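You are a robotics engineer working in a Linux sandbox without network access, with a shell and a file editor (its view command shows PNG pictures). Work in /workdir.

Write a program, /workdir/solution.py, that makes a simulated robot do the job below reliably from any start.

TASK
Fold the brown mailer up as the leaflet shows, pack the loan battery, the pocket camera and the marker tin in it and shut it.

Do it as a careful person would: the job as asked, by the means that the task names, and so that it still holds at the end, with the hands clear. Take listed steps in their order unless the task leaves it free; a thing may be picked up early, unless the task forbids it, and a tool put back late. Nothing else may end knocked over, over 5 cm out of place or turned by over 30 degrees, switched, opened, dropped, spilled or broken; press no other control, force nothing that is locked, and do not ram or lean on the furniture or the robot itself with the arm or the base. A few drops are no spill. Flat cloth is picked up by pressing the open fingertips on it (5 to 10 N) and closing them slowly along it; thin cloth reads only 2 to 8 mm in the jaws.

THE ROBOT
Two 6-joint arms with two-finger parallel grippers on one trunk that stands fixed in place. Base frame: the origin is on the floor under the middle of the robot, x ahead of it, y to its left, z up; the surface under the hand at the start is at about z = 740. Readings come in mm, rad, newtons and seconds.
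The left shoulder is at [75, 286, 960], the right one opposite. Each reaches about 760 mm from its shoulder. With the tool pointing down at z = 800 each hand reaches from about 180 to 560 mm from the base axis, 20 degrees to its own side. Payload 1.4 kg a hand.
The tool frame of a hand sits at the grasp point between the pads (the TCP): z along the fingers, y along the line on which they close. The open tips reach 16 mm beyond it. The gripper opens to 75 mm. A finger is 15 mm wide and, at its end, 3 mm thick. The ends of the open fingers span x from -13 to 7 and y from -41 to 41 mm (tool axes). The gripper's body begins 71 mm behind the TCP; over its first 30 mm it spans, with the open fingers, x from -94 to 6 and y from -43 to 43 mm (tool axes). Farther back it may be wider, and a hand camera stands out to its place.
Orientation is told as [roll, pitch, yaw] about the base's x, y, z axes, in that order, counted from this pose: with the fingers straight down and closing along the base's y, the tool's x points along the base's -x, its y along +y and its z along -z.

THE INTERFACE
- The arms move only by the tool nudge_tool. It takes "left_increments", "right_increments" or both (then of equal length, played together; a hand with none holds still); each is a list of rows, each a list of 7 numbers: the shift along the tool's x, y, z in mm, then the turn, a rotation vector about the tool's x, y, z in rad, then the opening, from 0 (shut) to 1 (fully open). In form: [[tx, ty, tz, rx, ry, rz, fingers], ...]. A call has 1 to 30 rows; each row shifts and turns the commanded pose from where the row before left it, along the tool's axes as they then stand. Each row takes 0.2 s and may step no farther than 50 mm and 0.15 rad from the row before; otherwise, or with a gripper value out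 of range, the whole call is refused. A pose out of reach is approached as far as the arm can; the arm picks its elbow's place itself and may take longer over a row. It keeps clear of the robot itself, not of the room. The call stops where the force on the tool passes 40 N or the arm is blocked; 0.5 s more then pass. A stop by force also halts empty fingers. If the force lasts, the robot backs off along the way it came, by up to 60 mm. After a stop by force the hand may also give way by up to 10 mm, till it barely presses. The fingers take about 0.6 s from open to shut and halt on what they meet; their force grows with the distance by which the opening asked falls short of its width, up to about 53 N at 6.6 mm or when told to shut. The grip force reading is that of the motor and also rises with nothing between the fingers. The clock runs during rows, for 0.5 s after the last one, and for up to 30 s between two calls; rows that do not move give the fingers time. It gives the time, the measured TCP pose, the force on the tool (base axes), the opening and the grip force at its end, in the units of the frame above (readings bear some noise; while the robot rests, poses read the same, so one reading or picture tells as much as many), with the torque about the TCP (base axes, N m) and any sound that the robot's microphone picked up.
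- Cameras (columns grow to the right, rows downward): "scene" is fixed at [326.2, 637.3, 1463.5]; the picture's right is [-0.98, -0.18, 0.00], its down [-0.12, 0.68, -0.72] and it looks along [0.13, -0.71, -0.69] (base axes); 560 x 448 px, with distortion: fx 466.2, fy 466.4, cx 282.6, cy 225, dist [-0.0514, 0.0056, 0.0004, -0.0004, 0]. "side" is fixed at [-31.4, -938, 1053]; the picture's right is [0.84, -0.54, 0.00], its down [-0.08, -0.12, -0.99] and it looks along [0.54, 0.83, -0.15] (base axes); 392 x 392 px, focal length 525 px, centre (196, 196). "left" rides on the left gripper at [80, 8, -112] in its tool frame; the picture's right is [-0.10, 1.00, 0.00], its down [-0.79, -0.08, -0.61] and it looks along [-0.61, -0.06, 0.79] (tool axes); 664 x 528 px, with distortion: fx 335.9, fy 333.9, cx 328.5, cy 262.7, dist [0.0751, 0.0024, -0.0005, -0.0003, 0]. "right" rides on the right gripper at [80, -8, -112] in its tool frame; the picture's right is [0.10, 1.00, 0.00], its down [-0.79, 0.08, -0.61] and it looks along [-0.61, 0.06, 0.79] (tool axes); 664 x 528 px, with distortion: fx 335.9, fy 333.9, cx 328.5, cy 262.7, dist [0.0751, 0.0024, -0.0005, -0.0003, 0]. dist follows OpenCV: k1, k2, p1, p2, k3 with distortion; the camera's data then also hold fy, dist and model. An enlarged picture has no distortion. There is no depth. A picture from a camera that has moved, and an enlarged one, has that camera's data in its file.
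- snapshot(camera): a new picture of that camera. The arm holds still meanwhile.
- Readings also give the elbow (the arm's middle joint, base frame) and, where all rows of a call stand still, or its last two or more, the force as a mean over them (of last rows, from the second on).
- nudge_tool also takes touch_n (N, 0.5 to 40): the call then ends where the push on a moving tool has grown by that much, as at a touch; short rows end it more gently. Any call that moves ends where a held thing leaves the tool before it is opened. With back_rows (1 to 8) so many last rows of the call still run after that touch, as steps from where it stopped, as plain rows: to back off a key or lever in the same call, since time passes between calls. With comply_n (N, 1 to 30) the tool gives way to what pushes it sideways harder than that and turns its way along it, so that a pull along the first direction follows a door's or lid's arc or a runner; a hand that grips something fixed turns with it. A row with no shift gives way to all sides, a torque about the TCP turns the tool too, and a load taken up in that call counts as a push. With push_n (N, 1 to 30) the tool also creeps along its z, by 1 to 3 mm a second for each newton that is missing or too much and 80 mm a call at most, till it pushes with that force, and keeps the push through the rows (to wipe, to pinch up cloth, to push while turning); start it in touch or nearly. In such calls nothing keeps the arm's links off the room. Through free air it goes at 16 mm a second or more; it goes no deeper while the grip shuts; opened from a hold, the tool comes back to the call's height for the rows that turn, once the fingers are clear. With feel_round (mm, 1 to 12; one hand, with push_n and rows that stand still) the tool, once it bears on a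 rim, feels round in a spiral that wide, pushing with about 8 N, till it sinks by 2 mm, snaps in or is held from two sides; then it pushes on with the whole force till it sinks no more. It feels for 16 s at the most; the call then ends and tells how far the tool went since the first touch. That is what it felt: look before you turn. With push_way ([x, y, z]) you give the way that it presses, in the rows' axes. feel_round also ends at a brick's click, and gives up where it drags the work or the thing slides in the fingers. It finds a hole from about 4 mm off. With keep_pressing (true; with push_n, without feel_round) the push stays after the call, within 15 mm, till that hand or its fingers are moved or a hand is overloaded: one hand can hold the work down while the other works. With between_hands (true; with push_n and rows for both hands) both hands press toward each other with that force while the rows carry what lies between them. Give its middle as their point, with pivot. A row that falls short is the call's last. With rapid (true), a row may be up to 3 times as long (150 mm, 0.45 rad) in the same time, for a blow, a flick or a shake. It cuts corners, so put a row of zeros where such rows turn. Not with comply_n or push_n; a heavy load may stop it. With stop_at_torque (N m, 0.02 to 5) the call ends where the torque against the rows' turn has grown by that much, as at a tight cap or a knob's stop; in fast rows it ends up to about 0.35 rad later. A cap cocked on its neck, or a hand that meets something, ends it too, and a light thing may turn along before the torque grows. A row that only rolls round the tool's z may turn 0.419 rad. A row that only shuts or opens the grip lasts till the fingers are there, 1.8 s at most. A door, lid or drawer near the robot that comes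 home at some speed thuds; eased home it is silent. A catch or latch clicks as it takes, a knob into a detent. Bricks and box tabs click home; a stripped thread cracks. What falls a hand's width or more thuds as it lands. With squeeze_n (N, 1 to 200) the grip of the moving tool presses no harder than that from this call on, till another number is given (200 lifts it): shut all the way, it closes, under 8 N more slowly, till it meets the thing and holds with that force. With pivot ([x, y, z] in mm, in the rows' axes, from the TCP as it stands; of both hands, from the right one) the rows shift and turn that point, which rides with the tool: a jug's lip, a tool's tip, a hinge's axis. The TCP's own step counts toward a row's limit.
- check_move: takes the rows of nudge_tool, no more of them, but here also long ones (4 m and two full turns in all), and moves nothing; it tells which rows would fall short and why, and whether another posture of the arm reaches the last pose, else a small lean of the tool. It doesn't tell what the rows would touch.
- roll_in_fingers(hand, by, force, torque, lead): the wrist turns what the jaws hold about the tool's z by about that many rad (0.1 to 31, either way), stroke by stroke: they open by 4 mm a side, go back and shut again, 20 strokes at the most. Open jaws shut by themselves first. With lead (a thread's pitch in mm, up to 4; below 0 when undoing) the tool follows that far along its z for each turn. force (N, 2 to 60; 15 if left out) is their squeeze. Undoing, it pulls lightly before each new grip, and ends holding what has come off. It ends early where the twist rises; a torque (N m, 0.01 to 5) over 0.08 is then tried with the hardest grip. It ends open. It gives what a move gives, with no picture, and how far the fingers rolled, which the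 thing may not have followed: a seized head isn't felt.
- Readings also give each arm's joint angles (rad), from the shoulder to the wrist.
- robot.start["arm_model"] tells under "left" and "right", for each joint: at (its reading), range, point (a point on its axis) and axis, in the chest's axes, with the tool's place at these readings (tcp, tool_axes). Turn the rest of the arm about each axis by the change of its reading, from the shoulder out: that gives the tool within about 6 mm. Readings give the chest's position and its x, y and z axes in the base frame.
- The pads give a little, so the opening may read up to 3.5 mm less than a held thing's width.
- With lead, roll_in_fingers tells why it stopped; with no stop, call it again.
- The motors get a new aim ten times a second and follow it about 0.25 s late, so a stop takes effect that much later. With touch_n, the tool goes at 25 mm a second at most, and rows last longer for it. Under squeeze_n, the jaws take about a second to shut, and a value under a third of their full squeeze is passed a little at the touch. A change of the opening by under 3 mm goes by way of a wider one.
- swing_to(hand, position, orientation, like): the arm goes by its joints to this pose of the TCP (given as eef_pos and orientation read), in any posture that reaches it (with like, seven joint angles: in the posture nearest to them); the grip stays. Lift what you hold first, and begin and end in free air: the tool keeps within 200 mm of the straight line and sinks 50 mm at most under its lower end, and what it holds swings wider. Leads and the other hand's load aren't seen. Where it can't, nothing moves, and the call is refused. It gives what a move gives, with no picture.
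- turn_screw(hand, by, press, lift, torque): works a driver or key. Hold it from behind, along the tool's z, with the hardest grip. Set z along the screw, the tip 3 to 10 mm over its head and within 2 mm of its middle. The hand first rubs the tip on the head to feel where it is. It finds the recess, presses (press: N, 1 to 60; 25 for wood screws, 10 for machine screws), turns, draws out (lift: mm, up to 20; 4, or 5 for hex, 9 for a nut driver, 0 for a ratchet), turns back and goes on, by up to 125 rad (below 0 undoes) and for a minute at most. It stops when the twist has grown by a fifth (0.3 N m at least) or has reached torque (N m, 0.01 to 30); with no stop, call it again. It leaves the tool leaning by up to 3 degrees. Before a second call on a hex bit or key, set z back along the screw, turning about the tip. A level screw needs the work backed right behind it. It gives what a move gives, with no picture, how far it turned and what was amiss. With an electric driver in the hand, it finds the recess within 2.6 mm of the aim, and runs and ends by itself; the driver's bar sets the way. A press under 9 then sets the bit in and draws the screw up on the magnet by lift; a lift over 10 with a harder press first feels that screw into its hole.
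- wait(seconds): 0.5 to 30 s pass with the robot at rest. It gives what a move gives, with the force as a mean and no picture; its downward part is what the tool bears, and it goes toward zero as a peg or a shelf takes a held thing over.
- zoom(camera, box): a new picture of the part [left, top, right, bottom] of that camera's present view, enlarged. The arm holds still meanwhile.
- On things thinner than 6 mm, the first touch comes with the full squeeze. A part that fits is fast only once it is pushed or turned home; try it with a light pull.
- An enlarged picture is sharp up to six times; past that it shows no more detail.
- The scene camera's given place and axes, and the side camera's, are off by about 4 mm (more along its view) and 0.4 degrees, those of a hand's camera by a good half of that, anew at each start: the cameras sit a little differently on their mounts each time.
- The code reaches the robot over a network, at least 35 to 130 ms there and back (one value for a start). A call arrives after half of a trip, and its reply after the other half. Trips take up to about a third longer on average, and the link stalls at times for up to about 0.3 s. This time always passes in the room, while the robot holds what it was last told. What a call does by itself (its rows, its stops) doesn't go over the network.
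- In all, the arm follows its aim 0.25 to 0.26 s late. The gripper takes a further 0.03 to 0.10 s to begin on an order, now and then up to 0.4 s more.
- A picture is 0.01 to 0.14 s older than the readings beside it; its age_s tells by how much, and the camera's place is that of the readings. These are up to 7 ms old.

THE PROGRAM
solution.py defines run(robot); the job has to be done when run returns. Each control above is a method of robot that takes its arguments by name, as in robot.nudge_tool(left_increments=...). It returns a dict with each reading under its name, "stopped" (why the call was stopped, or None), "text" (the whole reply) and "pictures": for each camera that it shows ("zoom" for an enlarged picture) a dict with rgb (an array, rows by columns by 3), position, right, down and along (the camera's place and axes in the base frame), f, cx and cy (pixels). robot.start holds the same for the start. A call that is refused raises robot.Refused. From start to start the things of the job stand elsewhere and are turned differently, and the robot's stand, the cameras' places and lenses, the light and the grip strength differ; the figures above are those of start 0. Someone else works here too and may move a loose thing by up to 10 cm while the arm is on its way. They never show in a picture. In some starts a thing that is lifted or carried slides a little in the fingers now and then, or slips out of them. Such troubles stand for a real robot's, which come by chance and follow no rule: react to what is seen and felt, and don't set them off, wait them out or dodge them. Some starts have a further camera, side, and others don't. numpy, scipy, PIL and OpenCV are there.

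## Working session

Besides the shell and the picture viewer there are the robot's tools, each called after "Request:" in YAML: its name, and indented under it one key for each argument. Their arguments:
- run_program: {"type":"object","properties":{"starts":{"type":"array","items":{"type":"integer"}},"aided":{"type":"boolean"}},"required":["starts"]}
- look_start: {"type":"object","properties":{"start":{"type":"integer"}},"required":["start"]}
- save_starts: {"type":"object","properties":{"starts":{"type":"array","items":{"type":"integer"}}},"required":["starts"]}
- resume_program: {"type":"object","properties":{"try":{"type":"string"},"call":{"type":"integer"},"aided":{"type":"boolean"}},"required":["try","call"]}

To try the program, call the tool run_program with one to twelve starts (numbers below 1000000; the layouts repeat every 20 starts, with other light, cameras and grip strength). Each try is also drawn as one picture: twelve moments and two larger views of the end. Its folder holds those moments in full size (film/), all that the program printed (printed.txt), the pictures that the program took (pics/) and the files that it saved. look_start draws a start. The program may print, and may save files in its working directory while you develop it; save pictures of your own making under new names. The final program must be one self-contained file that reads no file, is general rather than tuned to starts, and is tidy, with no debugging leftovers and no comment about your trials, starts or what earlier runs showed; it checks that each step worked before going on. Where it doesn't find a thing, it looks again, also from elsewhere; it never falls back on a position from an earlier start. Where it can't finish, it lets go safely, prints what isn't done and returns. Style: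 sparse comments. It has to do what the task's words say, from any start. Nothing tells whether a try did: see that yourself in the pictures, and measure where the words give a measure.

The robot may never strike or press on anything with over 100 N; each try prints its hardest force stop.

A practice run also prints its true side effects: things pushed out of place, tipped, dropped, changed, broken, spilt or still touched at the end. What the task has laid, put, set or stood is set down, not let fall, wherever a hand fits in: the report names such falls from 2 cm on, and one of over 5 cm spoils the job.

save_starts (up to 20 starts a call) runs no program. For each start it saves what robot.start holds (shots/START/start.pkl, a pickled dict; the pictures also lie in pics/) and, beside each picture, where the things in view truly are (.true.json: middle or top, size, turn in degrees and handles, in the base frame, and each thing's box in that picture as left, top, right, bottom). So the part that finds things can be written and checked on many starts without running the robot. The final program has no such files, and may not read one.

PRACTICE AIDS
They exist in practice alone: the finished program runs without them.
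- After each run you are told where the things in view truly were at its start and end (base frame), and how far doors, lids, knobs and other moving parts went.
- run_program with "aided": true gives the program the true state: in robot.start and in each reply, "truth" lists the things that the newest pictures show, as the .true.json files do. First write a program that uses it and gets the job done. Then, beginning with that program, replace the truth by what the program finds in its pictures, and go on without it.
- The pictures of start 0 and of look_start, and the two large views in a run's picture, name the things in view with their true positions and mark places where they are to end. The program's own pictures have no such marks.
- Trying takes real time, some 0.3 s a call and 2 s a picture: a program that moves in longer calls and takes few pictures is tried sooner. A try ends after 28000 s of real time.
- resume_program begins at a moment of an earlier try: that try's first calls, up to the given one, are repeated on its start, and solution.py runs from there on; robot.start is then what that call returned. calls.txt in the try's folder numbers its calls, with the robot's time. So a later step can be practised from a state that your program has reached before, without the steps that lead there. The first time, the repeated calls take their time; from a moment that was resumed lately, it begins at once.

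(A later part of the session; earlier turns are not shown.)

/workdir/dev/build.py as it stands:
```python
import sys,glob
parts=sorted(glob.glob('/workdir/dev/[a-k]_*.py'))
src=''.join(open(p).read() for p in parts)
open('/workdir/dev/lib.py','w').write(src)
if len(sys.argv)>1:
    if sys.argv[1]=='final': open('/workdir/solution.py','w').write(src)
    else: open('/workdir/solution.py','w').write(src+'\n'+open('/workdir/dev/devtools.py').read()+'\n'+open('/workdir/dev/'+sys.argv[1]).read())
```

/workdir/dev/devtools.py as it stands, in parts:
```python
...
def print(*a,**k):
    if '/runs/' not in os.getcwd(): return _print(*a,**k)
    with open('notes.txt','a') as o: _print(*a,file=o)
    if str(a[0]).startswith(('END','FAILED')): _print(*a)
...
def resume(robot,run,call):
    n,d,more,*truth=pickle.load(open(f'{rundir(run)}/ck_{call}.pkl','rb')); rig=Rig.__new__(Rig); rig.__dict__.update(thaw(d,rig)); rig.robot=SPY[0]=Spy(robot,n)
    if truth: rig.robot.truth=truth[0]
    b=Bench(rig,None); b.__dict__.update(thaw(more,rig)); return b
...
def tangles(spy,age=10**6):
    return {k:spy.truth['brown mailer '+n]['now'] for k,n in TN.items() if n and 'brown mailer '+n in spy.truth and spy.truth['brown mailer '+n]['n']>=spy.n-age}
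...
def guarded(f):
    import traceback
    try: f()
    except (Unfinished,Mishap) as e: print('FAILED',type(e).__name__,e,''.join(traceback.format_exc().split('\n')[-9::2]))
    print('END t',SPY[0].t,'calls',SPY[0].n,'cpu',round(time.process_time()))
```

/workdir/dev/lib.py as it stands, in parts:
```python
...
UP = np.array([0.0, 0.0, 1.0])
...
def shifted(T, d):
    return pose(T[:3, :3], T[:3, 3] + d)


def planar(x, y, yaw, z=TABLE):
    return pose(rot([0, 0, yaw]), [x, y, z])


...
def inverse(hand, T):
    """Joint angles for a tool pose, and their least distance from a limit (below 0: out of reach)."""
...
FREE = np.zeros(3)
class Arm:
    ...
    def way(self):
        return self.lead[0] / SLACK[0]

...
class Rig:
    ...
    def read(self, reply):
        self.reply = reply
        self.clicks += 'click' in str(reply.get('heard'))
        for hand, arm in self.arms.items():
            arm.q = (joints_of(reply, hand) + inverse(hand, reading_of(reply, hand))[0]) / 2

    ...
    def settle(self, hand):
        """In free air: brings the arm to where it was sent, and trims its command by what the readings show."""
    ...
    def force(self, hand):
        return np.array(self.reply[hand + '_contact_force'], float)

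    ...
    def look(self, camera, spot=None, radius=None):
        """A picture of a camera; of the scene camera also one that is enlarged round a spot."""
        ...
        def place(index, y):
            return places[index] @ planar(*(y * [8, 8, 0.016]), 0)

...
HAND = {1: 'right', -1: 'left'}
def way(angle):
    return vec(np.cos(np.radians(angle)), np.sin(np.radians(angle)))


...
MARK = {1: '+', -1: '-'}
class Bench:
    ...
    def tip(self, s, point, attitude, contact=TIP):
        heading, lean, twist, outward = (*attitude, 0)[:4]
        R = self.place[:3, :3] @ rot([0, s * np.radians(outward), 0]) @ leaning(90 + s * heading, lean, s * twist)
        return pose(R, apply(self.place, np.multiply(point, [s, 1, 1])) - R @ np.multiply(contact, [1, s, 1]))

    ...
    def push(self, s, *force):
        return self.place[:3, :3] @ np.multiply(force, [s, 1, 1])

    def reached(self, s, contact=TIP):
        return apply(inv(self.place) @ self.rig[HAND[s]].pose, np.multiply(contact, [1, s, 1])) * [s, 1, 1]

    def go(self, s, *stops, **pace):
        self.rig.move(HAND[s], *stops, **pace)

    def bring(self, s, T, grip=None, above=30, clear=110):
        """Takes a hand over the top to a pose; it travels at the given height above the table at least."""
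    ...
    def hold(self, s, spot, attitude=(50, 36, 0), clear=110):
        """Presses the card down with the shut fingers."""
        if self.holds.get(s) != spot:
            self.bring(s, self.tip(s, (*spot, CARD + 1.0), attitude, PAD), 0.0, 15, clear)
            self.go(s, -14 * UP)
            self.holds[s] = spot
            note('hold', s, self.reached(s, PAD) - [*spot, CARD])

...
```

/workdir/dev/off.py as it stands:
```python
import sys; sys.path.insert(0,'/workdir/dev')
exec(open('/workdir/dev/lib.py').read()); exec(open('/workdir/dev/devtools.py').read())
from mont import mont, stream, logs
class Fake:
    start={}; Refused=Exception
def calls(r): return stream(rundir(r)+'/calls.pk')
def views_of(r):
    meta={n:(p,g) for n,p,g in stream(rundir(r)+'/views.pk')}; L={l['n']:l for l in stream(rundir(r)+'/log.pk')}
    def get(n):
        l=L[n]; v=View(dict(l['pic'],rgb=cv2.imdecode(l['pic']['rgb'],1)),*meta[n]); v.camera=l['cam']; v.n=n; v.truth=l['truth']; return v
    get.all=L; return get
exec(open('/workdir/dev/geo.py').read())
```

```bash
cd /workdir && ls dev/old; ls; for i in 002 003 004 005 006 007 008 009 010 011 012 013 014 015 016 017 018 019 020 021 022 023; do for d in runs/${i}_*; do echo "$d: $(ls $d | tr '\n' ' ' | cut -c1-100)"; done; done | head -40
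```

```text
a_kin.py
b_model.py
c_vision.py
d_rig.py
devtools.py
dry.py
e_setup.py
f_track.py
g_bench.py
h_items.py
i_fold.py
j_shut.py
k_job.py
p1.py
dev
pics
runs
shots
solution.py
start0
runs/002_start9: calls.txt film film.png pics printed.txt solution.py truth.pkl 
runs/003_start1: calls.txt film film.png pics printed.txt solution.py 
runs/004_start1: calls.txt film film.png log.pkl pics printed.txt solution.py 
runs/004_start16: calls.txt film film.png log.pkl pics printed.txt solution.py 
runs/005_start7: calls.pkl calls.txt ck_cal.pkl film film.png log.pkl pics printed.txt solution.py 
runs/006_start7: calls.pkl calls.txt ck_cal.pkl film film.png log.pkl pics printed.txt solution.py 
runs/007_start7: calls.pkl calls.txt ck_cal.pkl ck_edge.pkl film film.png log.pkl pics printed.txt solution.py 
runs/008_start7: calls.pkl calls.txt film film.png log.pkl pics printed.txt solution.py 
runs/009_start7: calls.pkl calls.txt film film.png log.pkl pics printed.txt solution.py 
runs/010_start7: calls.pkl calls.txt film film.png log.pkl pics printed.txt solution.py 
runs/011_start7: calls.pkl calls.txt film film.png log.pkl pics printed.txt solution.py 
runs/012_start7: calls.pkl calls.txt film film.png log.pkl pics printed.txt solution.py 
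runs/013_start7: calls.pkl calls.txt film film.png log.pkl pics printed.txt solution.py 
runs/014_start7: calls.pkl calls.txt film film.png log.pkl pics printed.txt solution.py 
runs/015_start7: calls.pkl calls.txt film film.png log.pkl pics printed.txt solution.py 
runs/016_start7: calls.pkl calls.txt film film.png log.pkl pics printed.txt solution.py 
runs/017_start7: calls.pkl calls.txt film film.png log.pkl pics printed.txt solution.py 
runs/018_start7: calls.pkl calls.txt film film.png log.pkl pics printed.txt solution.py 
runs/019_start7: calls.pkl calls.txt film film.png log.pkl pics printed.txt solution.py 
runs/020_start7: calls.pkl calls.txt film film.png log.pkl pics printed.txt solution.py 
runs/021_start7: calls.pkl calls.txt film film.png log.pkl pics printed.txt solution.py 
runs/022_start7: calls.pkl calls.txt film film.png log.pkl pics printed.txt solution.py 
runs/023_start7: calls.pkl calls.txt ck_A.pkl film film.png log.pkl pics printed.txt solution.py 
```

```bash
cd /workdir && grep -il "catch\|wedge\|scoop" runs/0[0-4]*/printed.txt runs/0[0-4]*/*.py dev/*.py dev/old/* 2>/dev/null | head -40
```

```text
runs/024_start7/printed.txt
runs/024_start7/solution.py
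runs/025_start7/solution.py
runs/026_start7/solution.py
runs/027_start7/solution.py
runs/028_start7/solution.py
runs/029_start7/solution.py
runs/030_start7/solution.py
runs/031_start7/solution.py
runs/032_start7/solution.py
runs/033_start7/solution.py
runs/034_start7/solution.py
runs/035_start7/solution.py
runs/036_start7/solution.py
runs/037_start7/solution.py
runs/038_start7/solution.py
runs/039_start7/solution.py
runs/040_start7/solution.py
runs/041_start7/solution.py
runs/042_start7/solution.py
runs/043_start7/solution.py
runs/044_start7/solution.py
runs/045_start7/solution.py
runs/046_start7/solution.py
runs/047_start7/solution.py
runs/048_start7/solution.py
runs/049_start7/solution.py
dev/i_fold.py
dev/lib.py
dev/old/i_fold.py
```

```bash
cd /workdir/runs && for i in 007 008 009 010 011 012 013 014 015 016; do echo "=== $i"; n=$(grep -n "^def run" ${i}_start7/solution.py | tail -1 | cut -d: -f1); tail -n +$n ${i}_start7/solution.py | cut -c1-190 | head -22; echo "--"; head -8 ${i}_start7/printed.txt | cut -c1-150; done 2>&1 | head -230
```

```text
=== 007
def run(robot):
    rig=fresh(robot); spy=rig.robot; setup_cams(rig)
    try:
        B=survey(rig)
        m=spy.truth['brown mailer']
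        print(len(rig.sightings),rig.misfit,B[:3,3],np.degrees(yaw_of(B)),m['centre'],m['yaw'])
        for h in HANDS: print(np.degrees(rig[h].slack)*10,np.degrees(rig[h].trim)*10)
        checkpoint(rig,'cal',B=B)
        # right holds, left lifts the left inner wall edge
        yaw=np.degrees(yaw_of(B))
        H=tip_pose(leaning(45,20),apply(B,[30,0,CARD]),[6,0,15.6])
        R=leaning(yaw,25); u=B[:3,0]
        def P(uu,z): return tip_pose(R,apply(B,[uu,0,z]),[6,0,15.6])
        print(rig['right'].solve(H),rig['left'].solve(P(-215,0)))
        rig.play({'right':rig.sweep('right',shifted(H,[0,0,40]),0),'left':rig.sweep('left',P(-215,40),0)})
        rig.play({'right':rig.line('right',H,vec(0,0,-14),step=10),'left':rig.line('left',P(-215,0),vec(0,0,-1),step=10)})
        def rep(t): print(t,'L',apply(inv(B),apply(rig['left'].pose,[6,0,15.6])),rig.force('left')@B[:3,:3],'R',apply(inv(B),apply(rig['right'].pose,[6,0,15.6])),rig.force('right'),angles(sp
        rep('down'); peek(rig,'left')
        rig.move('left',P(-203,0),u*3-UP,step=4); rep('edge'); peek(rig,'left'); checkpoint(rig,'edge',B=B)
        for a in (5,10,20,30,40):
            r=np.radians(a); L=107.6
            rig.move('left',(P(-95.7-L*np.cos(r),L*np.sin(r)),3*(u*np.cos(r)-UP*np.sin(r))),step=4); rep(a); peek(rig,'left')
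--
12 0.561096131223446 [403.9   1.4 740. ] -110.7165367350059 [395.0, -2.0, 741.0] -111.0
[1.7 3.  1.9 0.9 1.9 2.7] [-0.3 -0.  -0.2  0.2  0.3 -0.3]
[0.8 2.7 1.5 1.6 1.8 2.9] [ 0.1  0.2 -1.  -0.3  0.6 -0. ]
CK cal 28 t 42.2
(array([ 0.7,  0.7,  1.7,  0.4,  1.5, -0.2]), np.float64(1.1263073534013148)) (array([ 0.2,  0.9,  1.5,  0.9,  1.1, -1.8]), np.float64(0.2092170488564
down L [-215.5   -2.1    0.4] [ 0.4 -0.8  0.8] R [34.2 -0.1  1.2] [-1.9 -1.2 15.4] {} [395.0, -2.0, 741.0]
   31  {}
edge L [-206.3   -2.2    1.4] [-4.  -0.4  1.4] R [33.9 -0.5  1.2] [-1. -1. 16.] {} [395.0, -2.0, 741.0]
=== 008
def run(robot):
    rig,m=restore(robot,'007:cal'); spy=rig.robot; B=m['B']
    try:
        yaw=np.degrees(yaw_of(B)); u=B[:3,0]
        H=tip_pose(leaning(45,20),apply(B,[30,0,CARD]),[6,0,15.6])
        rig.play({'right':rig.sweep('right',shifted(H,[0,0,40]),0)})
        rig.move('right',H,vec(0,0,-14),step=10)
        at=vec(0,37.5,15.6); first=True
        for tilt,F,dn in ((3,3,2),(10,3,2),(20,3,2),(10,1.5,3),(35,2,3)):
            R=rot(-B[:3,1]*np.radians(tilt))@leaning(yaw+90,0)
            def P(uu,z): return tip_pose(R,apply(B,[uu,-27,z]),at)
            def rep(t): 
                rig.look('left'); print(t,apply(inv(B),apply(rig['left'].pose,at)),rig.force('left')@B[:3,:3],angles(spy))
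            print('tilt',tilt,F,dn,R[:,2]@u)
            rig.play({'left':rig.sweep('left',P(-215,30),1)})
            rig.move('left',P(-215,0),-dn*UP,step=10); rep('down')
            rig.move('left',P(-203,0),u*F-dn*UP,step=3); rep('edge')
            rig.move('left',(P(-203,2),u*F),P(-203,5),step=1.5); rep('5')
            rig.move('left',P(-202,15),step=3); rep('15')
            rig.move('left',(P(-215,15),FREE),P(-225,30))
    finally: spy.save()
--
tilt 3 3 2 0.05233595624294383
down [-216.3  -28.9    0. ] [-0.7  0.3  3.9] {}
edge [-203.1  -28.6    0. ] [-3.3  0.8  4. ] {}
5 [-202.3  -27.9    4.5] [-2.5  0.4 -0.2] {'left outer wall': 2}
15 [-188.8  -27.8   13. ] [-0.  -0.2  0.1] {'left inner wall': 1, 'left outer wall': 1, 'left wall top': 1}
tilt 10 3 2 0.1736481776669303
down [-215.5  -27.9    0.1] [ 1.  -2.   4.2] {'left inner wall': 1, 'left outer wall': 1, 'left wall top': 1}
edge [-201.6  -27.6    0.7] [-3.1 -1.3  3.1] {'left inner wall': 1, 'left outer wall': 1, 'left wall top': 1}
=== 009
def run(robot):
    rig,m=restore(robot,'007:cal'); spy=rig.robot; B=m['B']
    try:
        yaw=np.degrees(yaw_of(B)); u=B[:3,0]; v=B[:3,1]
        H=tip_pose(leaning(55,30),apply(B,[110,20,CARD]),[6,0,15.6])
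        rig.play({'right':rig.sweep('right',shifted(H,[0,0,40]),0)})
        rig.move('right',H,vec(0,0,-14),step=10)
        R=rot(u*np.radians(15))@leaning(yaw,0)
        at=vec(0,-37.5*np.sign(R[:,1]@v),15.6)
        def P(vv,z): return tip_pose(R,apply(B,[-50,vv,z]),at)
        def A(a,r): return P(-51-r*np.cos(np.radians(a)),r*np.sin(np.radians(a)))
        def rep(t): 
            rig.look('left'); print(t,apply(inv(B),apply(rig['left'].pose,at)),rig.force('left')@B[:3,:3],angles(spy))
        print(R[:,2]@v,rig['left'].solve(P(-110,0)))
        rig.play({'left':rig.sweep('left',P(-112,30),1)})
        rig.move('left',P(-112,0),-1.5*UP,step=10)
        rig.move('left',P(-102,0),v*3-1.5*UP,step=3); rep('edge')
        rig.move('left',*[(A(a,51.7),2*(v*np.cos(np.radians(a))-UP*np.sin(np.radians(a))*.5)) for a in range(5,46,5)],step=3); rep('45')
        rig.move('left',(A(60,42),FREE),A(75,40),A(90,40),step=5); rep('90')
        rig.move('left',A(60,42),A(30,55),step=8); rep('rel')
        robot.wait(seconds=10); spy.n+=1; rep('wait')
        rig.move('left',A(60,42),A(90,40),step=8); robot.wait(seconds=10); spy.n+=1; rep('hold')
--
0.25881904510252074 (array([ 0.8,  0.5,  2.1,  0.2,  1.7, -1.2]), np.float64(0.8917301992351396))
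edge [-46.2 -88.    2.9] [-0.2 -0.2  0. ] {}
45 [-48.1 -78.2  38. ] [-0.1 -0.4  0. ] {}
90 [-49.2 -51.3  40.1] [ 0.3 -0.8  0.7] {}
rel [-52.1 -99.1  27.2] [ 0.8  2.  -0.7] {}
wait [-52.1 -99.1  27.2] [ 0.8  2.  -0.7] {}
hold [-50.1 -51.4  39.1] [ 0.5 -1.2  0.1] {}
rel [-50.5 -99.   26.6] [0.3 0.4 0.6] {}
=== 010
def run(robot):
    rig,m=restore(robot,'007:cal'); spy=rig.robot; B=m['B']
    try:
        yaw=np.degrees(yaw_of(B)); u=B[:3,0]; v=B[:3,1]
        H=tip_pose(leaning(55,30),apply(B,[110,20,CARD]),[6,0,15.6])
        rig.play({'right':rig.sweep('right',shifted(H,[0,0,40]),0)})
        rig.move('right',H,vec(0,0,-14),step=10)
        R=rot(u*np.radians(15))@leaning(yaw,0)
        at=vec(0,-37.5*np.sign(R[:,1]@v),15.6)
        def P(vv,z): return tip_pose(R,apply(B,[-50,vv,z]),at)
        def A(a,r): return P(-51-r*np.cos(np.radians(a)),r*np.sin(np.radians(a)))
        def rep(t): 
            rig.look('left'); print(t,apply(inv(B),apply(rig['left'].pose,at)),rig.force('left')@B[:3,:3],angles(spy))
        print(R[:,2]@v,rig['left'].solve(P(-110,0)))
        rig.play({'left':rig.sweep('left',P(-108,30),1)})
        rig.move('left',P(-108,0),-3*UP,step=10); rep('down')
        rig.move('left',(P(-103,0),v*2-3*UP),v*4.5-3*UP,step=3); rep('edge')
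        rig.move('left',v*2.5); rep('edge')
        rig.move('left',*[(A(a,51.7),2*(v*np.cos(np.radians(a))-UP*np.sin(np.radians(a))*.5)) for a in range(5,46,5)],step=3); rep('45')
        if not angles(spy): return
        rig.move('left',(A(60,42),FREE),A(75,40),A(90,40),step=5); rep('90')
        rig.move('left',A(60,42),A(30,55),step=8); rep('rel')
--
0.25881904510252074 (array([ 0.8,  0.5,  2.1,  0.2,  1.7, -1.2]), np.float64(0.8917301992351396))
down [ -50.6 -110.     0.4] [0.6 0.8 5.8] {}
edge [-45.1 -82.3   4.3] [-0.3 -0.6  0.9] {}
edge [-44.8 -83.    3.7] [-0.3  0.7 -0.1] {}
45 [-47.3 -77.8  38.8] [ 0.1  0.1 -0.5] {}
=== 011
def run(robot):
    rig,m=restore(robot,'007:cal'); spy=rig.robot; B=m['B']; setup_cams(rig) if False else None
    try:
        print(B[:3,3],np.degrees(yaw_of(B)))
        u=B[:3,0]; v=B[:3,1]
        R=tool_axes(-UP*np.cos(.5)-u*np.sin(.5),-u)
        H=tip_pose(R,apply(B,[112,0,CARD]),[-5,0,15.6]); print(rig['right'].solve(H))
        rig.play({'right':rig.sweep('right',shifted(H,[0,0,40]),0.9)})
        rig.move('right',H,vec(0,0,-12),step=10)
        print('hold',apply(inv(B),apply(rig['right'].pose,[-5,0,15.6])),rig.force('right')@B[:3,:3])
        first=True
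        def trial(tilt,lean,down,push,keep,top=20,uu=-45,sign=-1):
            nonlocal first
            R=rot(u*np.radians(tilt))@rot(v*np.radians(lean))@tool_axes(-UP,u*sign)
            at=vec(-5*np.sign(-lean*sign) if lean else 0,2.4*np.sign(R[:,1]@v),15.6)
            def P(vv,z): return tip_pose(R,apply(B,[uu,vv,z]),at)
            def A(a,r): return P(-51-r*np.cos(np.radians(a)),r*np.sin(np.radians(a)))
            def rep(t,look=True): 
                if look: rig.robot.tag=str(t); rig.look('left')
                print('  ',t,apply(inv(B),apply(rig['left'].pose,at)),rig.force('left')@B[:3,:3],angles(spy) if look else '')
            print('trial',tilt,lean,down,push,keep,sign,rig['left'].solve(P(-110,0))[1])
            if first: rig.play({'left':rig.sweep('left',P(-108,30),0)})
--
[403.9   1.4 740. ] -110.7165367350059
(array([ 0.3,  0.6,  2.4, -0.1,  1.1,  2.3]), np.float64(-0.19101033459039618))
hold [114.4  -6.4   5.6] [ 4.2  2.4 17.3]
trial 0 0 1.5 3.5 2 -1 0.9059809442507751
   down [ -45.6 -108.8   -0.4] [-0.2 -0.4  2.3] 
   edge [-46.8 -96.4   0.2] [-2.5 -3.4  1. ] 
   20 [-41.9 -88.8  18.9] [ 0.2  0.2 -0.5] {'right wall top': 1, 'right back ear': 1, 'right front ear': 1, 'front wall': 1, 'right lid wing': 1}
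   rel [ -46.3 -110.8    6. ] [0.1 0.5 0.3] {'right wall top': 1, 'right back ear': 1, 'right front ear': 1, 'front wall': 1, 'right lid wing': 1}
=== 012
def run(robot):
    rig,m=restore(robot,'007:cal'); spy=rig.robot; B=m['B']
    try:
        u=B[:3,0]; v=B[:3,1]
        H=tip_pose(leaning(30,30),apply(B,[-20,130,CARD]),[-5,0,15.6]); print(rig['right'].solve(H))
        rig.play({'right':rig.sweep('right',shifted(H,[0,0,40]),0.9)})
        rig.move('right',H,vec(0,0,-12),step=10)
        print('hold',apply(inv(B),apply(rig['right'].pose,[-5,0,15.6])),rig.force('right')@B[:3,:3])
        first=True
        def trial(tilt,lean,down,push,keep,top=20,uu=-28,sign=-1):
            nonlocal first,B
            R=rot(u*np.radians(tilt))@rot(v*np.radians(lean))@tool_axes(-UP,u*sign)
            at=vec(-5*np.sign(-lean*sign) if lean else 0,2.4*np.sign(R[:,1]@v),15.6)
            def P(vv,z): return tip_pose(R,apply(B,[uu,vv,z]),at)
            def A(a,r): return P(-51-r*np.cos(np.radians(a)),r*np.sin(np.radians(a)))
            def rep(t,look=True): 
                if look: rig.robot.tag=str(t); rig.look('left')
                print('  ',t,apply(inv(B),apply(rig['left'].pose,at)),rig.force('left')@B[:3,:3],spy.truth['brown mailer front wall']['now'] if look else '')
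            print('trial',tilt,lean,down,push,keep)
            if first: rig.play({'left':rig.sweep('left',P(-108,60),0)})
            else: rig.move('left',(shifted(rig['left'].target,[0,0,15]),FREE),P(-108,60))
            first=False
--
(array([ 0.5,  1. ,  1.3,  0.4,  1.5, -0. ]), np.float64(0.7227329387509969))
hold [-19.3 129.9   7.1] [ 2.6 -1.  14.5]
trial 0 0 1.5 3.5 2
   moved [ 0.1  0.2  0.   0.   0.  -0.1]
   down [ -28.2 -108.7   -0.3] [-0.5 -0.3  4.1] 
   edge [ -26.3 -100.5    0.8] [ 0.7 -2.7  2.2] 
   20 [-26.3 -99.9  16.6] [ 0.9 -1.2 -0.2] 1.4
   rel [ -27.4 -111.8    4.7] [0.5 1.  0. ] 1.2
=== 013
def run(robot):
    rig,m=restore(robot,'007:cal'); spy=rig.robot; B=m['B']
    try:
        u=B[:3,0]; v=B[:3,1]
        H=tip_pose(leaning(70,35),apply(B,[60,0,CARD]),[5,0,15.6]); print(rig['right'].solve(H))
        rig.play({'right':rig.sweep('right',shifted(H,[0,0,40]),0.9)})
        rig.move('right',H,vec(0,0,-14),step=10)
        print('hold',apply(inv(B),apply(rig['right'].pose,[5,0,15.6])),rig.force('right')@B[:3,:3])
        first=True
        def trial(face,tilt,lean,keep,step,down=1,push=2.5,top=10,uu=-55,sign=1):
            nonlocal first,B
            R=rot(u*np.radians(tilt))@rot(v*np.radians(-lean))@tool_axes(-UP,u*sign)
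            g=0 if face=='o' else 1
            at=vec(-5*np.sign(R[2,0]) if lean else 0,(2.4 if face=='o' else -37.5)*np.sign(R[:,1]@v),15.6)
            def P(vv,z): return tip_pose(R,apply(B,[uu,vv,z]),at)
            def A(a,r): return P(-51-r*np.cos(np.radians(a)),r*np.sin(np.radians(a)))
            def rep(t,look=True): 
                if look: rig.robot.tag=str(t); rig.look('left')
                print(' |',t,apply(inv(B),apply(rig['left'].pose,at))[1:],(rig.force('left')@B[:3,:3])[1:],spy.truth['brown mailer front wall']['now'] if look else '',end='')
            print('\n',face,tilt,lean,keep,step,end='')
            if first: rig.play({'left':rig.sweep('left',P(-108,50),g)})
            else: rig.move('left',(shifted(rig['left'].target,[0,0,15]),FREE),(P(-108,50),g))
--
(array([ 0.5,  0.6,  2.1,  0. ,  1.2, -0.6]), np.float64(0.9344187854226429))
hold [63.7  1.5  2.2] [ 3.7  0.5 17.6]

 o 0 0 1 3 a0 0.0 | e [-100.3    0.6] [-4.1  1.8]  | up [-92.4  11.2] [-0.2 -0.6] 1.2 | rel [-111.2    4. ] [-1.4  0.2] 1.2
 o 0 0 1 20 a0 0.0 | e [-98.9   1.2] [-1.7  2.8]  | up [-94.2   9.9] [ 1.1 -1.3] 0.6 | rel [-110.2    4.2] [-0.4 -0.5] 0.6
 o 0 0 2.5 20 a0 0.0 | e [-99.8   0.2] [-3.8  2.3]  | up [-99.6   7.1] [-1.6 -2.1] 6.8 | rel [-113.3    5.5] [ 1.4 -0.5] 0.3
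 o -5 0 1.5 20 a0 0.3 | e [-99.2  -0.2] [-4.   1.4]  | up [-95.2   9.8] [-0.5  0.1] 1.3 | rel [-111.4    3.5] [ 0.  -0.9] 1.3
 o 6 0 1 20 a0 0.0 | e [-85.1   6.6] [-0.5 -0.9]  | up [-93.7  11.9] [-0.4 -0.8] 0.0 | rel [-110.7    4.9] [ 1.1 -0.2] 0.0
=== 014
def run(robot):
    rig,m=restore(robot,'007:cal'); spy=rig.robot; B=m['B']
    try:
        u=B[:3,0]; v=B[:3,1]
        H=tip_pose(leaning(70,35),apply(B,[60,0,CARD]),[5,0,15.6]); print(rig['right'].solve(H))
        rig.play({'right':rig.sweep('right',shifted(H,[0,0,40]),0.9)})
        rig.move('right',H,vec(0,0,-14),step=10)
        print('hold',apply(inv(B),apply(rig['right'].pose,[5,0,15.6])),rig.force('right')@B[:3,:3])
        first=True
```

```bash
cd /workdir/runs && for i in 013 014 015 016 017 018 019 020 021 022; do echo "=== $i"; tail -n 9 ${i}_start7/solution.py | grep -v "finally\|def rep\|if look\|print(' |" | cut -c1-210 | tail -5; echo "--"; tail -n +3 ${i}_start7/printed.txt | head -14 | sed 's/  */ /g' | cut -c1-140; done 2>&1 | head -190
```

```text
=== 013
                     ('i',10,0,1,20),('i',10,0,2.5,3),('i',20,0,1.5,20),('i',5,0,1.5,20),('i',10,15,1.5,20),('i',10,-10,1.5,20)):
            A,rep,P=trial(*args)
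            rig.move('left',(A(5,60),FREE),step=8); rep('rel')
            if spy.truth['brown mailer front wall']['now']>.3:
                rig.move('left',P(-110,20),P(-93,20),P(-93,1),-3*UP,FREE,step=10)
--

 o 0 0 1 3 a0 0.0 | e [-100.3 0.6] [-4.1 1.8] | up [-92.4 11.2] [-0.2 -0.6] 1.2 | rel [-111.2 4. ] [-1.4 0.2] 1.2
 o 0 0 1 20 a0 0.0 | e [-98.9 1.2] [-1.7 2.8] | up [-94.2 9.9] [ 1.1 -1.3] 0.6 | rel [-110.2 4.2] [-0.4 -0.5] 0.6
 o 0 0 2.5 20 a0 0.0 | e [-99.8 0.2] [-3.8 2.3] | up [-99.6 7.1] [-1.6 -2.1] 6.8 | rel [-113.3 5.5] [ 1.4 -0.5] 0.3
 o -5 0 1.5 20 a0 0.3 | e [-99.2 -0.2] [-4. 1.4] | up [-95.2 9.8] [-0.5 0.1] 1.3 | rel [-111.4 3.5] [ 0. -0.9] 1.3
 o 6 0 1 20 a0 0.0 | e [-85.1 6.6] [-0.5 -0.9] | up [-93.7 11.9] [-0.4 -0.8] 0.0 | rel [-110.7 4.9] [ 1.1 -0.2] 0.0
 o 0 15 1.5 20 a0 0.0 | e [-99.1 0.9] [-3.7 0.8] | up [-94.1 11.3] [ 0.9 -0.6] 0.0 | rel [-111.1 5.2] [-0.1 0.4] 0.0
 o 0 -10 1.5 20 a0 0.0 | e [-99. 1.2] [-4. 3.6] | up [-91.3 11.4] [0.6 0.1] 0.0 | rel [-109.8 5. ] [0.7 0.4] 0.0
 i 10 0 1 20 a0 0.0 | e [-101.9 1. ] [-2.1 -0.6] | up [-95.1 10.1] [ 0.2 -0.9] 0.0 | rel [-111.6 4. ] [ 1. -1.] 0.0
 i 10 0 2.5 3 a0 0.0 | e [-103.7 0.2] [-3. 0.7] | up [-84. 14.] [ 0.8 -1. ] 0.0 | rel [-111.3 3. ] [-0.3 0.1] 0.0
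 i 20 0 1.5 20 a0 0.0 | e [-85.5 5.7] [ 1.1 -0.3] | up [-88.1 13.2] [ 0.2 -0.3] 0.0 | rel [-110.2 2.8] [-1.2 -0.1] 0.0
 i 5 0 1.5 20 a0 0.0 | e [-100.7 0.1] [-2.1 0.8] | up [-94.2 9.7] [-0.2 -0.8] 0.0 | rel [-111. 3.5] [ 1. -0.7] 0.0
 i 10 15 1.5 20 a0 0.0 | e [-104.5 0.5] [-3.4 0.5] | up [-94.8 10.9] [ 1.5 -0.9] 0.0 | rel [-111.6 4.9] [ 1.6 -0.8] 0.0
 i 10 -10 1.5 20 a0 0.0 | e [-101.5 0.4] [-3.7 1. ] | up [-90.3 9.8] [0.2 0.2] 0.1 | rel [-110.5 3.9] [ 2.3 -1.1] 0.1
=== 014
                     ('o',0,0,3,20,3,5.5),('o',0,0,5,20,3,6.5),('o',-4,0,4,20,3,6),('i',8,0,3,20,3,5.5),('i',8,0,5,20,3,6.5),('i',3,0,4,20,3,6)):
            A,rep,P=trial(*args)
            rig.move('left',FREE,shifted(rig['left'].target,-v*10),step=12); rep('rel')
            if spy.truth['brown mailer front wall']['now']>.3:
                rig.move('left',P(-110,20),P(-93,20),P(-93,1),-3*UP,FREE,step=10)
--

 o 0 0 3 0 a0 0.0 |d -4.5,-0.3 |e 4.2,-0.0 c0.0 |k 3.6,0.5 c0.0 |1 3.7,0.6 c0.0 |2.5 3.9,0.7 c0.1 |4 4.1,2.4 c1.8 |7 4.2,5.5 c4.7 |rel -7.4,
 o 0 0 5 0 a0 0.0 |d -5.1,-0.5 |e 23.0,4.5 c0.7 |k 48.4,10.6 c0.7 |1 47.5,12.4 c0.7 |2.5 49.8,15.5 c0.7 |4 49.6,16.7 c0.7 |7 49.7,19.9 c0.7 
 i 8 0 3 0 a0 0.8 |d -4.2,-0.2 |e 18.1,2.4 c0.8 |k 16.9,2.5 c0.8 |1 25.8,5.0 c0.7 |2.5 29.7,8.8 c0.7 |4 30.2,10.3 c0.7 |7 31.1,14.2 c0.7 |re
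 i 8 0 5 0 a0 0.8 |d -4.7,0.3 |e 53.2,9.7 c0.4 |k 48.6,8.5 c0.4 |1 49.8,12.1 c0.4 |2.5 51.4,15.2 c0.4 |4 51.4,16.0 c0.4 |7 51.9,20.4 c0.4 |r
 o 0 0 3 20 a0 0.4 |d -3.9,-0.2 |e 47.8,9.0 c0.4 |up 31.4,15.4 c0.4 |w 31.4,15.4 c0.4 |rel -7.8,7.2 c0.4
 o 0 0 5 20 a0 0.4 |d -4.9,-0.5 |e 56.6,13.4 c0.4 |up 49.5,22.3 c0.4 |w 49.5,22.3 c0.4 |rel -7.9,8.5 c0.4
 o -4 0 4 20 a0 0.4 |d -4.8,-0.4 |e 53.6,8.9 c0.1 |up 40.8,15.5 c0.1 |w 40.8,15.5 c0.1 |rel -6.4,10.8 c0.1
 i 8 0 3 20 a0 0.1 |d -5.5,0.1 |e 39.2,6.3 c0.1 |up 33.7,14.9 c0.1 |w 33.7,14.9 c0.1 |rel -7.1,9.5 c0.1
 i 8 0 5 20 a0 0.1 |d -4.7,-0.1 |e 54.2,11.4 c0.1 |up 51.3,21.3 c0.1 |w 51.3,21.3 c0.1 |rel -7.5,10.4 c0.1
 i 3 0 4 20 a0 0.1 |d -6.9,-0.1 |e 23.9,0.2 c0.0 |up 36.3,16.4 c0.0 |w 36.3,16.4 c0.0 |rel -7.7,8.5 c0.0
=== 015
        for top in (110,130,150,170):
            rig.move('left',*[A(a,40) for a in range(60,top+1,10)],step=8); rep(top)
            rig.move('left',*[A(a,45) for a in range(top,40,-10)],step=8); rep('rel')
        spy.wait(seconds=30); rep('wait')
        spy.wait(seconds=30); rep('wait')
--
5: a 3 r 49.1 [-3.2 -0.7] 2.2
10: a 7 r 49.2 [-3.5 -0.6] 6.0
15: a 25 r 31.3 [ 0.1 -1.2] 0.0
20: a 53 r 28.3 [-0.3 0.1] 0.0
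30: a 59 r 33.2 [ 1.2 -0.8] 0.0
40: a 62 r 37.6 [-1.6 -0.2] 0.0
=== 016
        R=tool_axes(-UP,-v); vv=22; u0=-95.7; names=['left outer wall','left wall top','left inner wall']+names
        rig.move('left',P(-207,80),P(-207,12),P(-207,0),-2*UP,(P(-203,0),u*4.5-2*UP),step=12); rep('e')
        for a,r in ((5,106),(10,105),(15,104),(22,102),(30,98),(40,92)):
            rig.move('left',(A(a,r),F(a*1.3,3,.3)),step=3); rep(a)
        rig.move('left',FREE,A(45,120),step=5); rep('rel')
--
12: a 8 r 45.6 [-4. -0.1] [8.0, 0.0]
20: a 24 r 33.8 [-0.4 -1.2] [0.0, 0.0]
30: a 37 r 32.7 [-0.3 -1.2] [0.0, 0.0]
45: a 55 r 34.8 [1. 1.] [0.0, 0.0]
60: a 69 r 35.6 [-0.1 -1.1] [0.0, 0.0]
rel: a 60 r 52.9 [-0.2 0.1] [0.0, 0.0]
e: a -0 r 106.5 [-4.8 1.9] [0.0, -0.0, 0.0, 0.0, 0.0]
5: a 4 r 107.4 [-2.5 -0.4] [1.0, 2.8, 2.8, 0.0, 0.0]
10: a 10 r 92.6 [-0. -0.3] [0.1, 0.4, 0.6, 0.0, 0.0]
15: a 15 r 89.3 [ 0.6 -0.4] [0.1, 0.4, 0.6, 0.0, 0.0]
22: a 22 r 87.1 [-0.4 -0.6] [0.1, 0.4, 0.6, 0.0, 0.0]
30: a 31 r 84.1 [0.4 0. ] [0.1, 0.4, 0.6, 0.0, 0.0]
40: a 42 r 77.2 [0.1 0.5] [0.1, 0.4, 0.6, 0.0, 0.0]
rel: a 45 r 117.9 [-0.2 -0.9] [0.1, 0.4, 0.6, 0.0, 0.0]
=== 017
        rig.move('left',P(56,0),-2*UP,(P(51,0),F(0,4.5)-2*UP),step=12); rep('e')
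        for a in (6,12,20,30,45):
            rig.move('left',(A(a,51),F(a,3,.5)),step=3); rep(a)
            if spy.truth['brown mailer front wall']['now']<1.5 and a>6: break
        rig.move('left',FREE,A(a,65),step=5); rep('rel')
--
press25: z -2.1 a -2 r 54.5 f 0.1 24.5 [-0.1, 0.2, 0.0]
off: z 12.6 a 13 r 57.1 f -0.2 0.0 [-0.0, 0.2, 0.0]
press25: z -2.4 a -43 r 3.6 f 0.7 25.0 [0.4, 0.2, 0.0]
off: z 10.1 a 87 r 10.1 f 0.6 -1.4 [0.0, 0.2, 0.0]
e: z -0.4 a -0 r 106.9 f -4.5 2.3 [0.0, 0.2, 0.0]
5: z 6.6 a 4 r 108.1 f -2.1 -1.7 [2.1, 1.4, 1.3]
10: z 15.9 a 8 r 107.8 f -3.4 -1.6 [4.6, 3.9, 3.5]
15: z 23.9 a 13 r 107.4 f -1.4 0.2 [6.5, 6.5, 6.1]
22: z 36.2 a 20 r 104.9 f -3.6 0.8 [7.6, 13.2, 12.7]
30: z 47.5 a 29 r 98.3 f -3.2 0.6 [3.6, 34.8, 16.1]
40: z 56.7 a 39 r 91.0 f -1.1 0.4 [5.1, 51.0, 16.1]
rel: z 80.1 a 40 r 124.6 f 0.3 -0.3 [0.0, 21.5, 2.4]
press12: z 0.5 a 15 r 1.8 f -0.1 12.3 [0.0]
off: z 13.2 a 83 r 13.3 f 0.3 -0.4 [0.0]
=== 018
            if now(1)>10: break
        else: return
        R=rot(-v*.7)@R
        rig.move('left',P(125,5),P(100,5),P(80,8),A(20,70),A(35,58),A(45,45),step=6); rep('under')
        series(42,(90,120,150))
--
rel: z 21.1 a 21 r 59.6 f 0.1 0.5 [0.0, 0.0]
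e: z -0.6 a -1 r 47.0 f -4.2 3.3 
up: z 35.1 a 58 r 41.4 f 0.1 -0.4 [0.2, 0.0]
rel: z 20.2 a 20 r 58.6 f 0.4 0.0 [0.2, 0.0]
e: z -0.0 a -0 r 46.7 f -4.3 2.0 
up: z 35.0 a 57 r 41.9 f 0.4 -0.9 [0.3, 0.0]
rel: z 20.4 a 20 r 59.0 f 0.3 0.9 [0.3, 0.0]
e: z -0.2 a -0 r 107.2 f -3.6 2.8 
up: z 52.0 a 39 r 82.0 f 0.8 -0.2 [0.0, 0.7, 0.8]
rel: z 33.1 a 15 r 124.3 f -0.1 0.6 [0.0, 0.7, 0.8]
e: z 0.0 a 0 r 107.6 f -4.6 1.9 
up: z 54.0 a 37 r 90.1 f -0.9 -0.2 [2.8, 54.0, 14.8]
rel: z 32.1 a 15 r 125.0 f -1.2 0.7 [0.3, 23.3, -0.4]
under: z 33.9 a 36 r 57.1 f -3.9 0.8 [33.6, 35.6, 1.7]
=== 019
        R=tool_axes(-UP,-v)
        rig.move('left',A(125,130),A(150,70),A(130,45))
        for top in (70,45,10):
            rig.move('left',*[A(a,42) for a in range(120,top-1,-10)],step=10); rep(f'back {top}')
            rig.move('left',*[A(a,42) for a in range(top,131,10)],step=10); rep('  rel')
--
 rel: z 36.5 a 62 r 41.3 f 0.3 0.6 [80.8, 24.0, 0.9]
150 0s 0N: z 22.3 a 147 r 40.8 f -0.7 2.2 [149.7, 24.0, 0.9]
 rel: z 36.7 a 62 r 41.4 f 0.1 0.3 [83.4, 24.0, 0.9]
150 10s 0N: z 22.7 a 146 r 40.8 f -0.7 0.6 [149.2, 24.0, 0.9]
 rel: z 36.1 a 62 r 41.1 f 0.6 0.0 [89.9, 24.0, 0.9]
150 30s 0N: z 22.2 a 147 r 40.7 f -1.3 0.1 [150.4, 24.0, 0.9]
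 rel: z 37.1 a 62 r 42.2 f 1.2 -0.1 [91.7, 23.9, 0.9]
150 60s 0N: z 23.4 a 145 r 41.1 f 0.1 1.5 [148.5, 23.9, 0.9]
 rel: z 36.2 a 63 r 40.8 f 0.2 0.5 [91.7, 23.9, 0.8]
170 0s 0N: z 10.1 a 165 r 40.3 f -1.2 1.8 [170.3, 17.7, -1.2]
 rel: z 36.2 a 62 r 41.2 f 1.1 0.3 [96.5, 18.7, -1.2]
170 0s 10N: z 4.1 a 171 r 27.0 f 0.8 10.7 [172.0, 15.2, -2.2]
 rel: z 37.0 a 62 r 41.8 f 0.4 -0.4 [101.9, 19.3, -1.0]
170 20s 10N: z 4.2 a 171 r 26.6 f 2.3 10.3 [172.0, 15.3, -2.2]
=== 020
            rig.move('right',(shifted(H,[0,0,20]),1.0),H,-n*UP)
            M=about(apply(B,[0,20,0]),[0,0,np.radians(15)]); M[0,3]-=20
            rig.move('right',M@H,step=5,turn=.06); got=rig['right'].pose@inv(H); rig.move('right',FREE,shifted(M@H,[0,0,90]))
            vw=rig.look('right'); s=fit_blank(vw,M@B,40)
            N=vw.place@s[0]; N=planar(N[0,3],N[1,3],yaw_of(N)); print('drag',n,'asked',difference(inv(B)@M@B)[[0,1,5]]*[1,1,57],'hand',difference(inv(B)@got@B)[[0,1,5]]*[1,1,57],'blank',difference(inv(B)@N)[[0,
--
lift: z 5.6 a 6 r 50.0 f -0.9 -1.0 [5.6]
gap after 15: z 1.7 a 2 r 54.9 f 0.6 -0.5 [0.0]
lift: z 15.3 a 27 r 34.1 f 1.5 -0.7 [0.0]
gap after 15: z 1.3 a 1 r 56.3 f 1.3 -1.0 [0.0]
e 5 2.5: z 2.6 a 3 r 44.1 f -2.6 -0.8 [0.0]
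up: z 24.1 a 37 r 40.0 f 1.6 -0.4 [0.0]
rel: z 8.2 a 8 r 62.3 f 0.7 -0.7 [0.0]
lift: z 10.7 a 51 r 13.8 f -0.8 0.1 [0.0]
gap after 10: z 1.9 a 3 r 34.9 f -0.4 2.0 [0.0]
e 0 3.5: z 11.4 a 130 r 14.9 f -0.1 0.9 [0.0]
up: z 26.0 a 69 r 27.8 f -0.2 -1.1 [0.0]
rel: z 7.3 a 7 r 61.7 f 1.5 -0.6 [0.0]
lift: z 10.7 a 49 r 14.2 f -0.3 -0.7 [0.0]
gap after 10: z 2.3 a 4 r 35.0 f 1.0 0.2 [0.0]
=== 021
            print(' end',angles(spy)); return max(spy.truth.get('brown mailer '+n,{}).get('now',0) for n in names)>3
        for kw in (dict(),dict(down=16,sq=12),dict(down=16,sq=12,bias=.1,close=12)):
            if span('left',vec(-40,-51,0),vec(0,-1,0),51.7,['front wall'],**kw): break
        for kw in (dict(),dict(down=16,sq=12)):
            if span('left',vec(-147.7,0,0),vec(-1,0,0),57.8,['left inner wall','left wall top'],back=4,**kw): break
--
 shut: A 54.0 -0.2 B -3.9 0.5 w 57.9 ff 6.4 fz 11.9 [0.4]
 6: A 51.0 5.1 B -3.0 0.4 w 54.2 ff 0.1 fz 12.4 [0.7]
 moved [ 1.3 0.1 -0. ]
 end {'front wall': 1}
span ['front wall'] 16 0.5 12 margin 0.17
 down: A 59.9 -1.0 B -3.0 -0.6 w 62.9 ff 0.0 fz 17.4 
 shut: A 56.6 -0.8 B -3.2 -0.6 w 59.8 ff 0.7 fz 14.8 [0.8]
 6: A 54.1 4.8 B -2.7 -0.3 w 57.1 ff 10.4 fz 15.2 [7.1]
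 14: A 48.3 12.0 B -4.5 0.4 w 54.0 ff 0.2 fz 15.9 [0.1]
 moved [0.5 0.7 0.1]
 end {}
span ['front wall'] 16 0.1 12 margin 0.16
 down: A 56.6 -1.5 B -6.1 -0.3 w 62.7 ff 0.0 fz 18.3 
 shut: A 54.1 -1.5 B -3.0 -0.6 w 57.1 ff 13.1 fz 17.2 [0.3]
=== 022
            print(' end',angles(spy)); return max(spy.truth.get('brown mailer '+n,{}).get('now',0) for n in names)>3
        for kw in (dict(down=16,sq=8,bias=.1),dict(down=16,sq=8,bias=.1,n=2,segs=((0,4),(4,7),(7,9),(9,11),(11,13),(13,16),(16,20),(20,30)))):
            if span('left',vec(-40,-51,0),vec(0,-1,0),51.7,['front wall'],**kw): break
        for kw in (dict(down=14,sq=5,bias=.1,top=45,segs=((0,45),)),):
            if span('left',vec(-147.7,0,0),vec(-1,0,0),57.8,['left inner wall','left wall top'],back=4,**kw): break
--
 shut: A 55.1 -1.3 B -3.2 -0.4 w 58.3 ff 4.8 fz 16.7 [0.2]
 30: A 33.4 18.9 B -1.6 0.5 w 39.6 ff 0.1 fz 17.7 [1.2]
 moved [ 0.8 -3.2 0.2]
 end {'front wall': 1}
span ['front wall'] 16 0.1 8 margin 0.18
```

```bash
cd /workdir/dev && cat > x12.py <<'EOF'
def trial(b,s,face,tilt,f0,down,keep,step,v=22,top=13,pause=0):
    rig=b.rig; hand=HAND[s]; spy=rig.robot
    att={'y':(0,0,0,tilt),'p':(0,0,0,tilt),'x':(0,0,-90,tilt),'d':(0,0,-45,tilt)}[face]
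    c={'y':(0,-2.4,15.6),'p':(0,20,15.6),'x':(6,0,15.6),'d':(6,-2.4,15.6)}[face]
    grip=40/75 if face=='p' else 0.0
    def at(a,r):
        o,u=way(a); return b.tip(s,(95.7+r*o,v,r*u),att,c)
    def press(a,along,lift=0.):
        o,u=way(a); return b.push(s,-along*o-lift*u,0,lift*o-along*u)
    if getattr(b,'first',1): b.bring(s,at(0,112),grip,12); b.first=0
    else: b.go(s,(shifted(at(0,113),14*UP),grip),step=25); rig.settle(hand); b.go(s,at(0,112),step=12)
    b.go(s,-down*UP,(at(0,106.1),press(0,f0,-down)),step=12)
    e=b.reached(s,c); F=rig.force(hand)@b.place[:3,:3]
    b.go(s,*[press(0,keep,-0.3)]*pause,*[(at(a,r),press(a,keep,0.3)) for a,r in ((5,104.6),(top,103))],step=step)
    e2=b.reached(s,c); rig.look(hand); a=tangles(spy,0); m=MARK[s]
    tot=a.get('outer'+m,0)+(a.get('top'+m,0)+a.get('inner'+m,0))/2
    print(face,tilt,f0,down,keep,step,pause,'| edge',e[[0,2]]-[203.3,0],'F',F[[0,2]],'| r %.1f'%np.hypot(e2[0]-95.7,e2[2]),'lift %.1f'%tot,'OK' if tot>6 else '')
    b.go(s,(at(top-3,118),FREE),step=20)
    return tot>6
def run(robot):
    b=resume(robot,'56s18',109); s=-1
    def job():
        b.hold(-s,(10,22),(85,50,-90))
        for face,tilts in (('y',(0,-4,5)),('x',(0,-4,3)),('p',(0,4)),('d',(0,))):
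            for tilt in tilts:
                for args in ((4.2,2,2,3),(3,2,3,3),(4.2,3,4,3),(3,2,2.5,9)):
                    trial(b,s,face,tilt,*args)
    guarded(job)
EOF
python3 build.py x12.py; python3 - <<'EOF'
exec(open('/workdir/dev/off.py').read())
b=Bench(None,planar(400,0,-np.pi/2))
for att in ((0,0,0,0),(0,0,-90,0),(0,0,90,0),(0,0,0,10)):
    T=b.tip(1,(203,22,0),att); print(att,(b.place[:3,:3].T@T[:3,:3]).round(2).T.tolist(),inverse('right',T)[1])
EOF
```

```text
(0, 0, 0, 0) [[-0.0, -1.0, 0.0], [-1.0, 0.0, 0.0], [0.0, 0.0, -1.0]] 0.8204703333822494
(0, 0, -90, 0) [[-1.0, 0.0, 0.0], [0.0, 1.0, 0.0], [0.0, 0.0, -1.0]] 0.3428276995088111
(0, 0, 90, 0) [[1.0, -0.0, 0.0], [-0.0, -1.0, 0.0], [0.0, 0.0, -1.0]] 0.8596280820525579
(0, 0, 0, 10) [[-0.0, -1.0, 0.0], [-0.98, 0.0, 0.17], [-0.17, 0.0, -0.98]] 0.8802246279562598
```

```bash
cd /workdir/dev && sed -i "s/'y':(0,-2.4,15.6),'p':(0,20,15.6)/'y':(0,2.4,15.6),'p':(0,-20,15.6)/; s/'d':(6,-2.4,15.6)/'d':(6,2.4,15.6)/" x12.py && python3 build.py x12.py
```

```text
(no output)
```

Request:
resume_program:
  try: "056_start18"
  call: 109
  aided: true

```text
start 18: the program ran to its end; ended at 404 s after 219 calls; force stops 0; side effects: kit box is still touched; picture: runs/057_start18/film.png
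truly, at the start (base frame, mm): brown mailer middle [419.0, 41.0, 741.0], turned -118.0 degrees; loan battery middle [584.0, 137.0, 753.0], turned -79.0 degrees; brown mailer inside top [423.0, 39.0, 742.0], turned -118.0 degrees; pocket camera middle [566.0, -274.0, 754.0], turned -150.0 degrees; marker tin middle [361.0, -289.0, 752.0], turned -14.0 degrees; brown mailer front wall middle [351.0, 77.0, 741.0], turned to 0.0 degrees (shut 90.0, open 0.0); brown mailer right inner wall middle [336.0, -116.0, 741.0], turned to 0.0 degrees (shut 90.0, open 0.0); brown mailer left front ear middle [407.0, 178.0, 741.0], turned to -0.0 degrees (shut 90.0, open 0.0); brown mailer right wall top middle [349.0, -92.0, 741.0], turned to -0.0 degrees (shut 90.0, open 0.0); brown mailer right front ear middle [298.0, -25.0, 741.0], turned to -0.0 degrees (shut 90.0, open 0.0); brown mailer right outer wall middle [362.0, -67.0, 741.0], turned to -0.0 degrees (shut 90.0, open 0.0); brown mailer right back ear middle [432.0, -96.0, 741.0], turned to 0.0 degrees (shut 90.0, open 0.0); brown mailer left outer wall middle [476.0, 149.0, 741.0], turned to -0.0 degrees (shut 90.0, open 0.0); brown mailer left wall top middle [490.0, 174.0, 741.0], turned to 0.0 degrees (shut 90.0, open 0.0); brown mailer right lid wing middle [506.0, -125.0, 741.0], turned to 0.0 degrees (shut 90.0, open 0.0); brown mailer left inner wall middle [503.0, 198.0, 741.0], turned to 0.0 degrees (shut 90.0, open 0.0)
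truly, at the end (base frame, mm): brown mailer middle [392.0, -23.0, 741.0], turned -91.0 degrees; loan battery middle [622.0, 148.0, 753.0], turned -15.0 degrees; brown mailer inside top [396.0, -23.0, 742.0], turned -91.0 degrees; pocket camera middle [501.0, -353.0, 754.0], turned -97.0 degrees; marker tin middle [361.0, -289.0, 752.0], turned -14.0 degrees; brown mailer left inner wall middle [395.0, 155.0, 742.0], turned to -0.0 degrees (shut 90.0, open 0.0); brown mailer back wall middle [469.0, -24.0, 741.0], turned to 0.0 degrees (shut 90.0, open 0.0); brown mailer left wall top middle [395.0, 127.0, 742.0], turned to -0.0 degrees (shut 90.0, open 0.0); brown mailer front wall middle [315.0, -21.0, 741.0], turned to 0.2 degrees (shut 90.0, open 0.0); brown mailer left outer wall middle [394.0, 99.0, 741.0], turned to 0.7 degrees (shut 90.0, open 0.0); brown mailer right outer wall middle [390.0, -145.0, 741.0], turned to 0.1 degrees (shut 90.0, open 0.0); brown mailer right back ear middle [465.0, -140.0, 741.0], turned to 0.0 degrees (shut 90.0, open 0.0); brown mailer left back ear middle [470.0, 91.0, 741.0], turned to 0.2 degrees (shut 90.0, open 0.0); brown mailer lid middle [545.0, -26.0, 741.0], turned to -0.1 degrees (shut 90.0, open 0.0); brown mailer right wall top middle [389.0, -173.0, 741.0], turned to -0.1 degrees (shut 90.0, open 0.0); new filter middle [414.0, 325.0, 747.0], turned -90.0 degrees
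truly, parts that move: brown mailer front wall turns from 90 (shut) to 0 (open) degrees: 0 at the start, 0 to 0.2 on the way, 0.2 at the end; brown mailer right inner wall turns from 90 (shut) to 0 (open) degrees: 0 at the start, 0 to 0.1 on the way, 0.1 at the end; brown mailer left front ear turns from 90 (shut) to 0 (open) degrees: -0 at the start, -0 to 0.1 on the way, 0.1 at the end; brown mailer right wall top turns from 90 (shut) to 0 (open) degrees: -0 at the start, -0.1 to -0 on the way, -0.1 at the end; brown mailer right front ear turns from 90 (shut) to 0 (open) degrees: -0 at the start, -0 to 0.1 on the way, 0.1 at the end; brown mailer right outer wall turns from 90 (shut) to 0 (open) degrees: -0 at the start, -0 to 0.3 on the way, 0.1 at the end; brown mailer right back ear turns from 90 (shut) to 0 (open) degrees: 0 at the start, 0 to 0.1 on the way, 0 at the end; brown mailer left outer wall turns from 90 (shut) to 0 (open) degrees: -0 at the start, -0 to 6.9 on the way, 0.7 at the end
END t 403.6 calls 328 cpu 3
```

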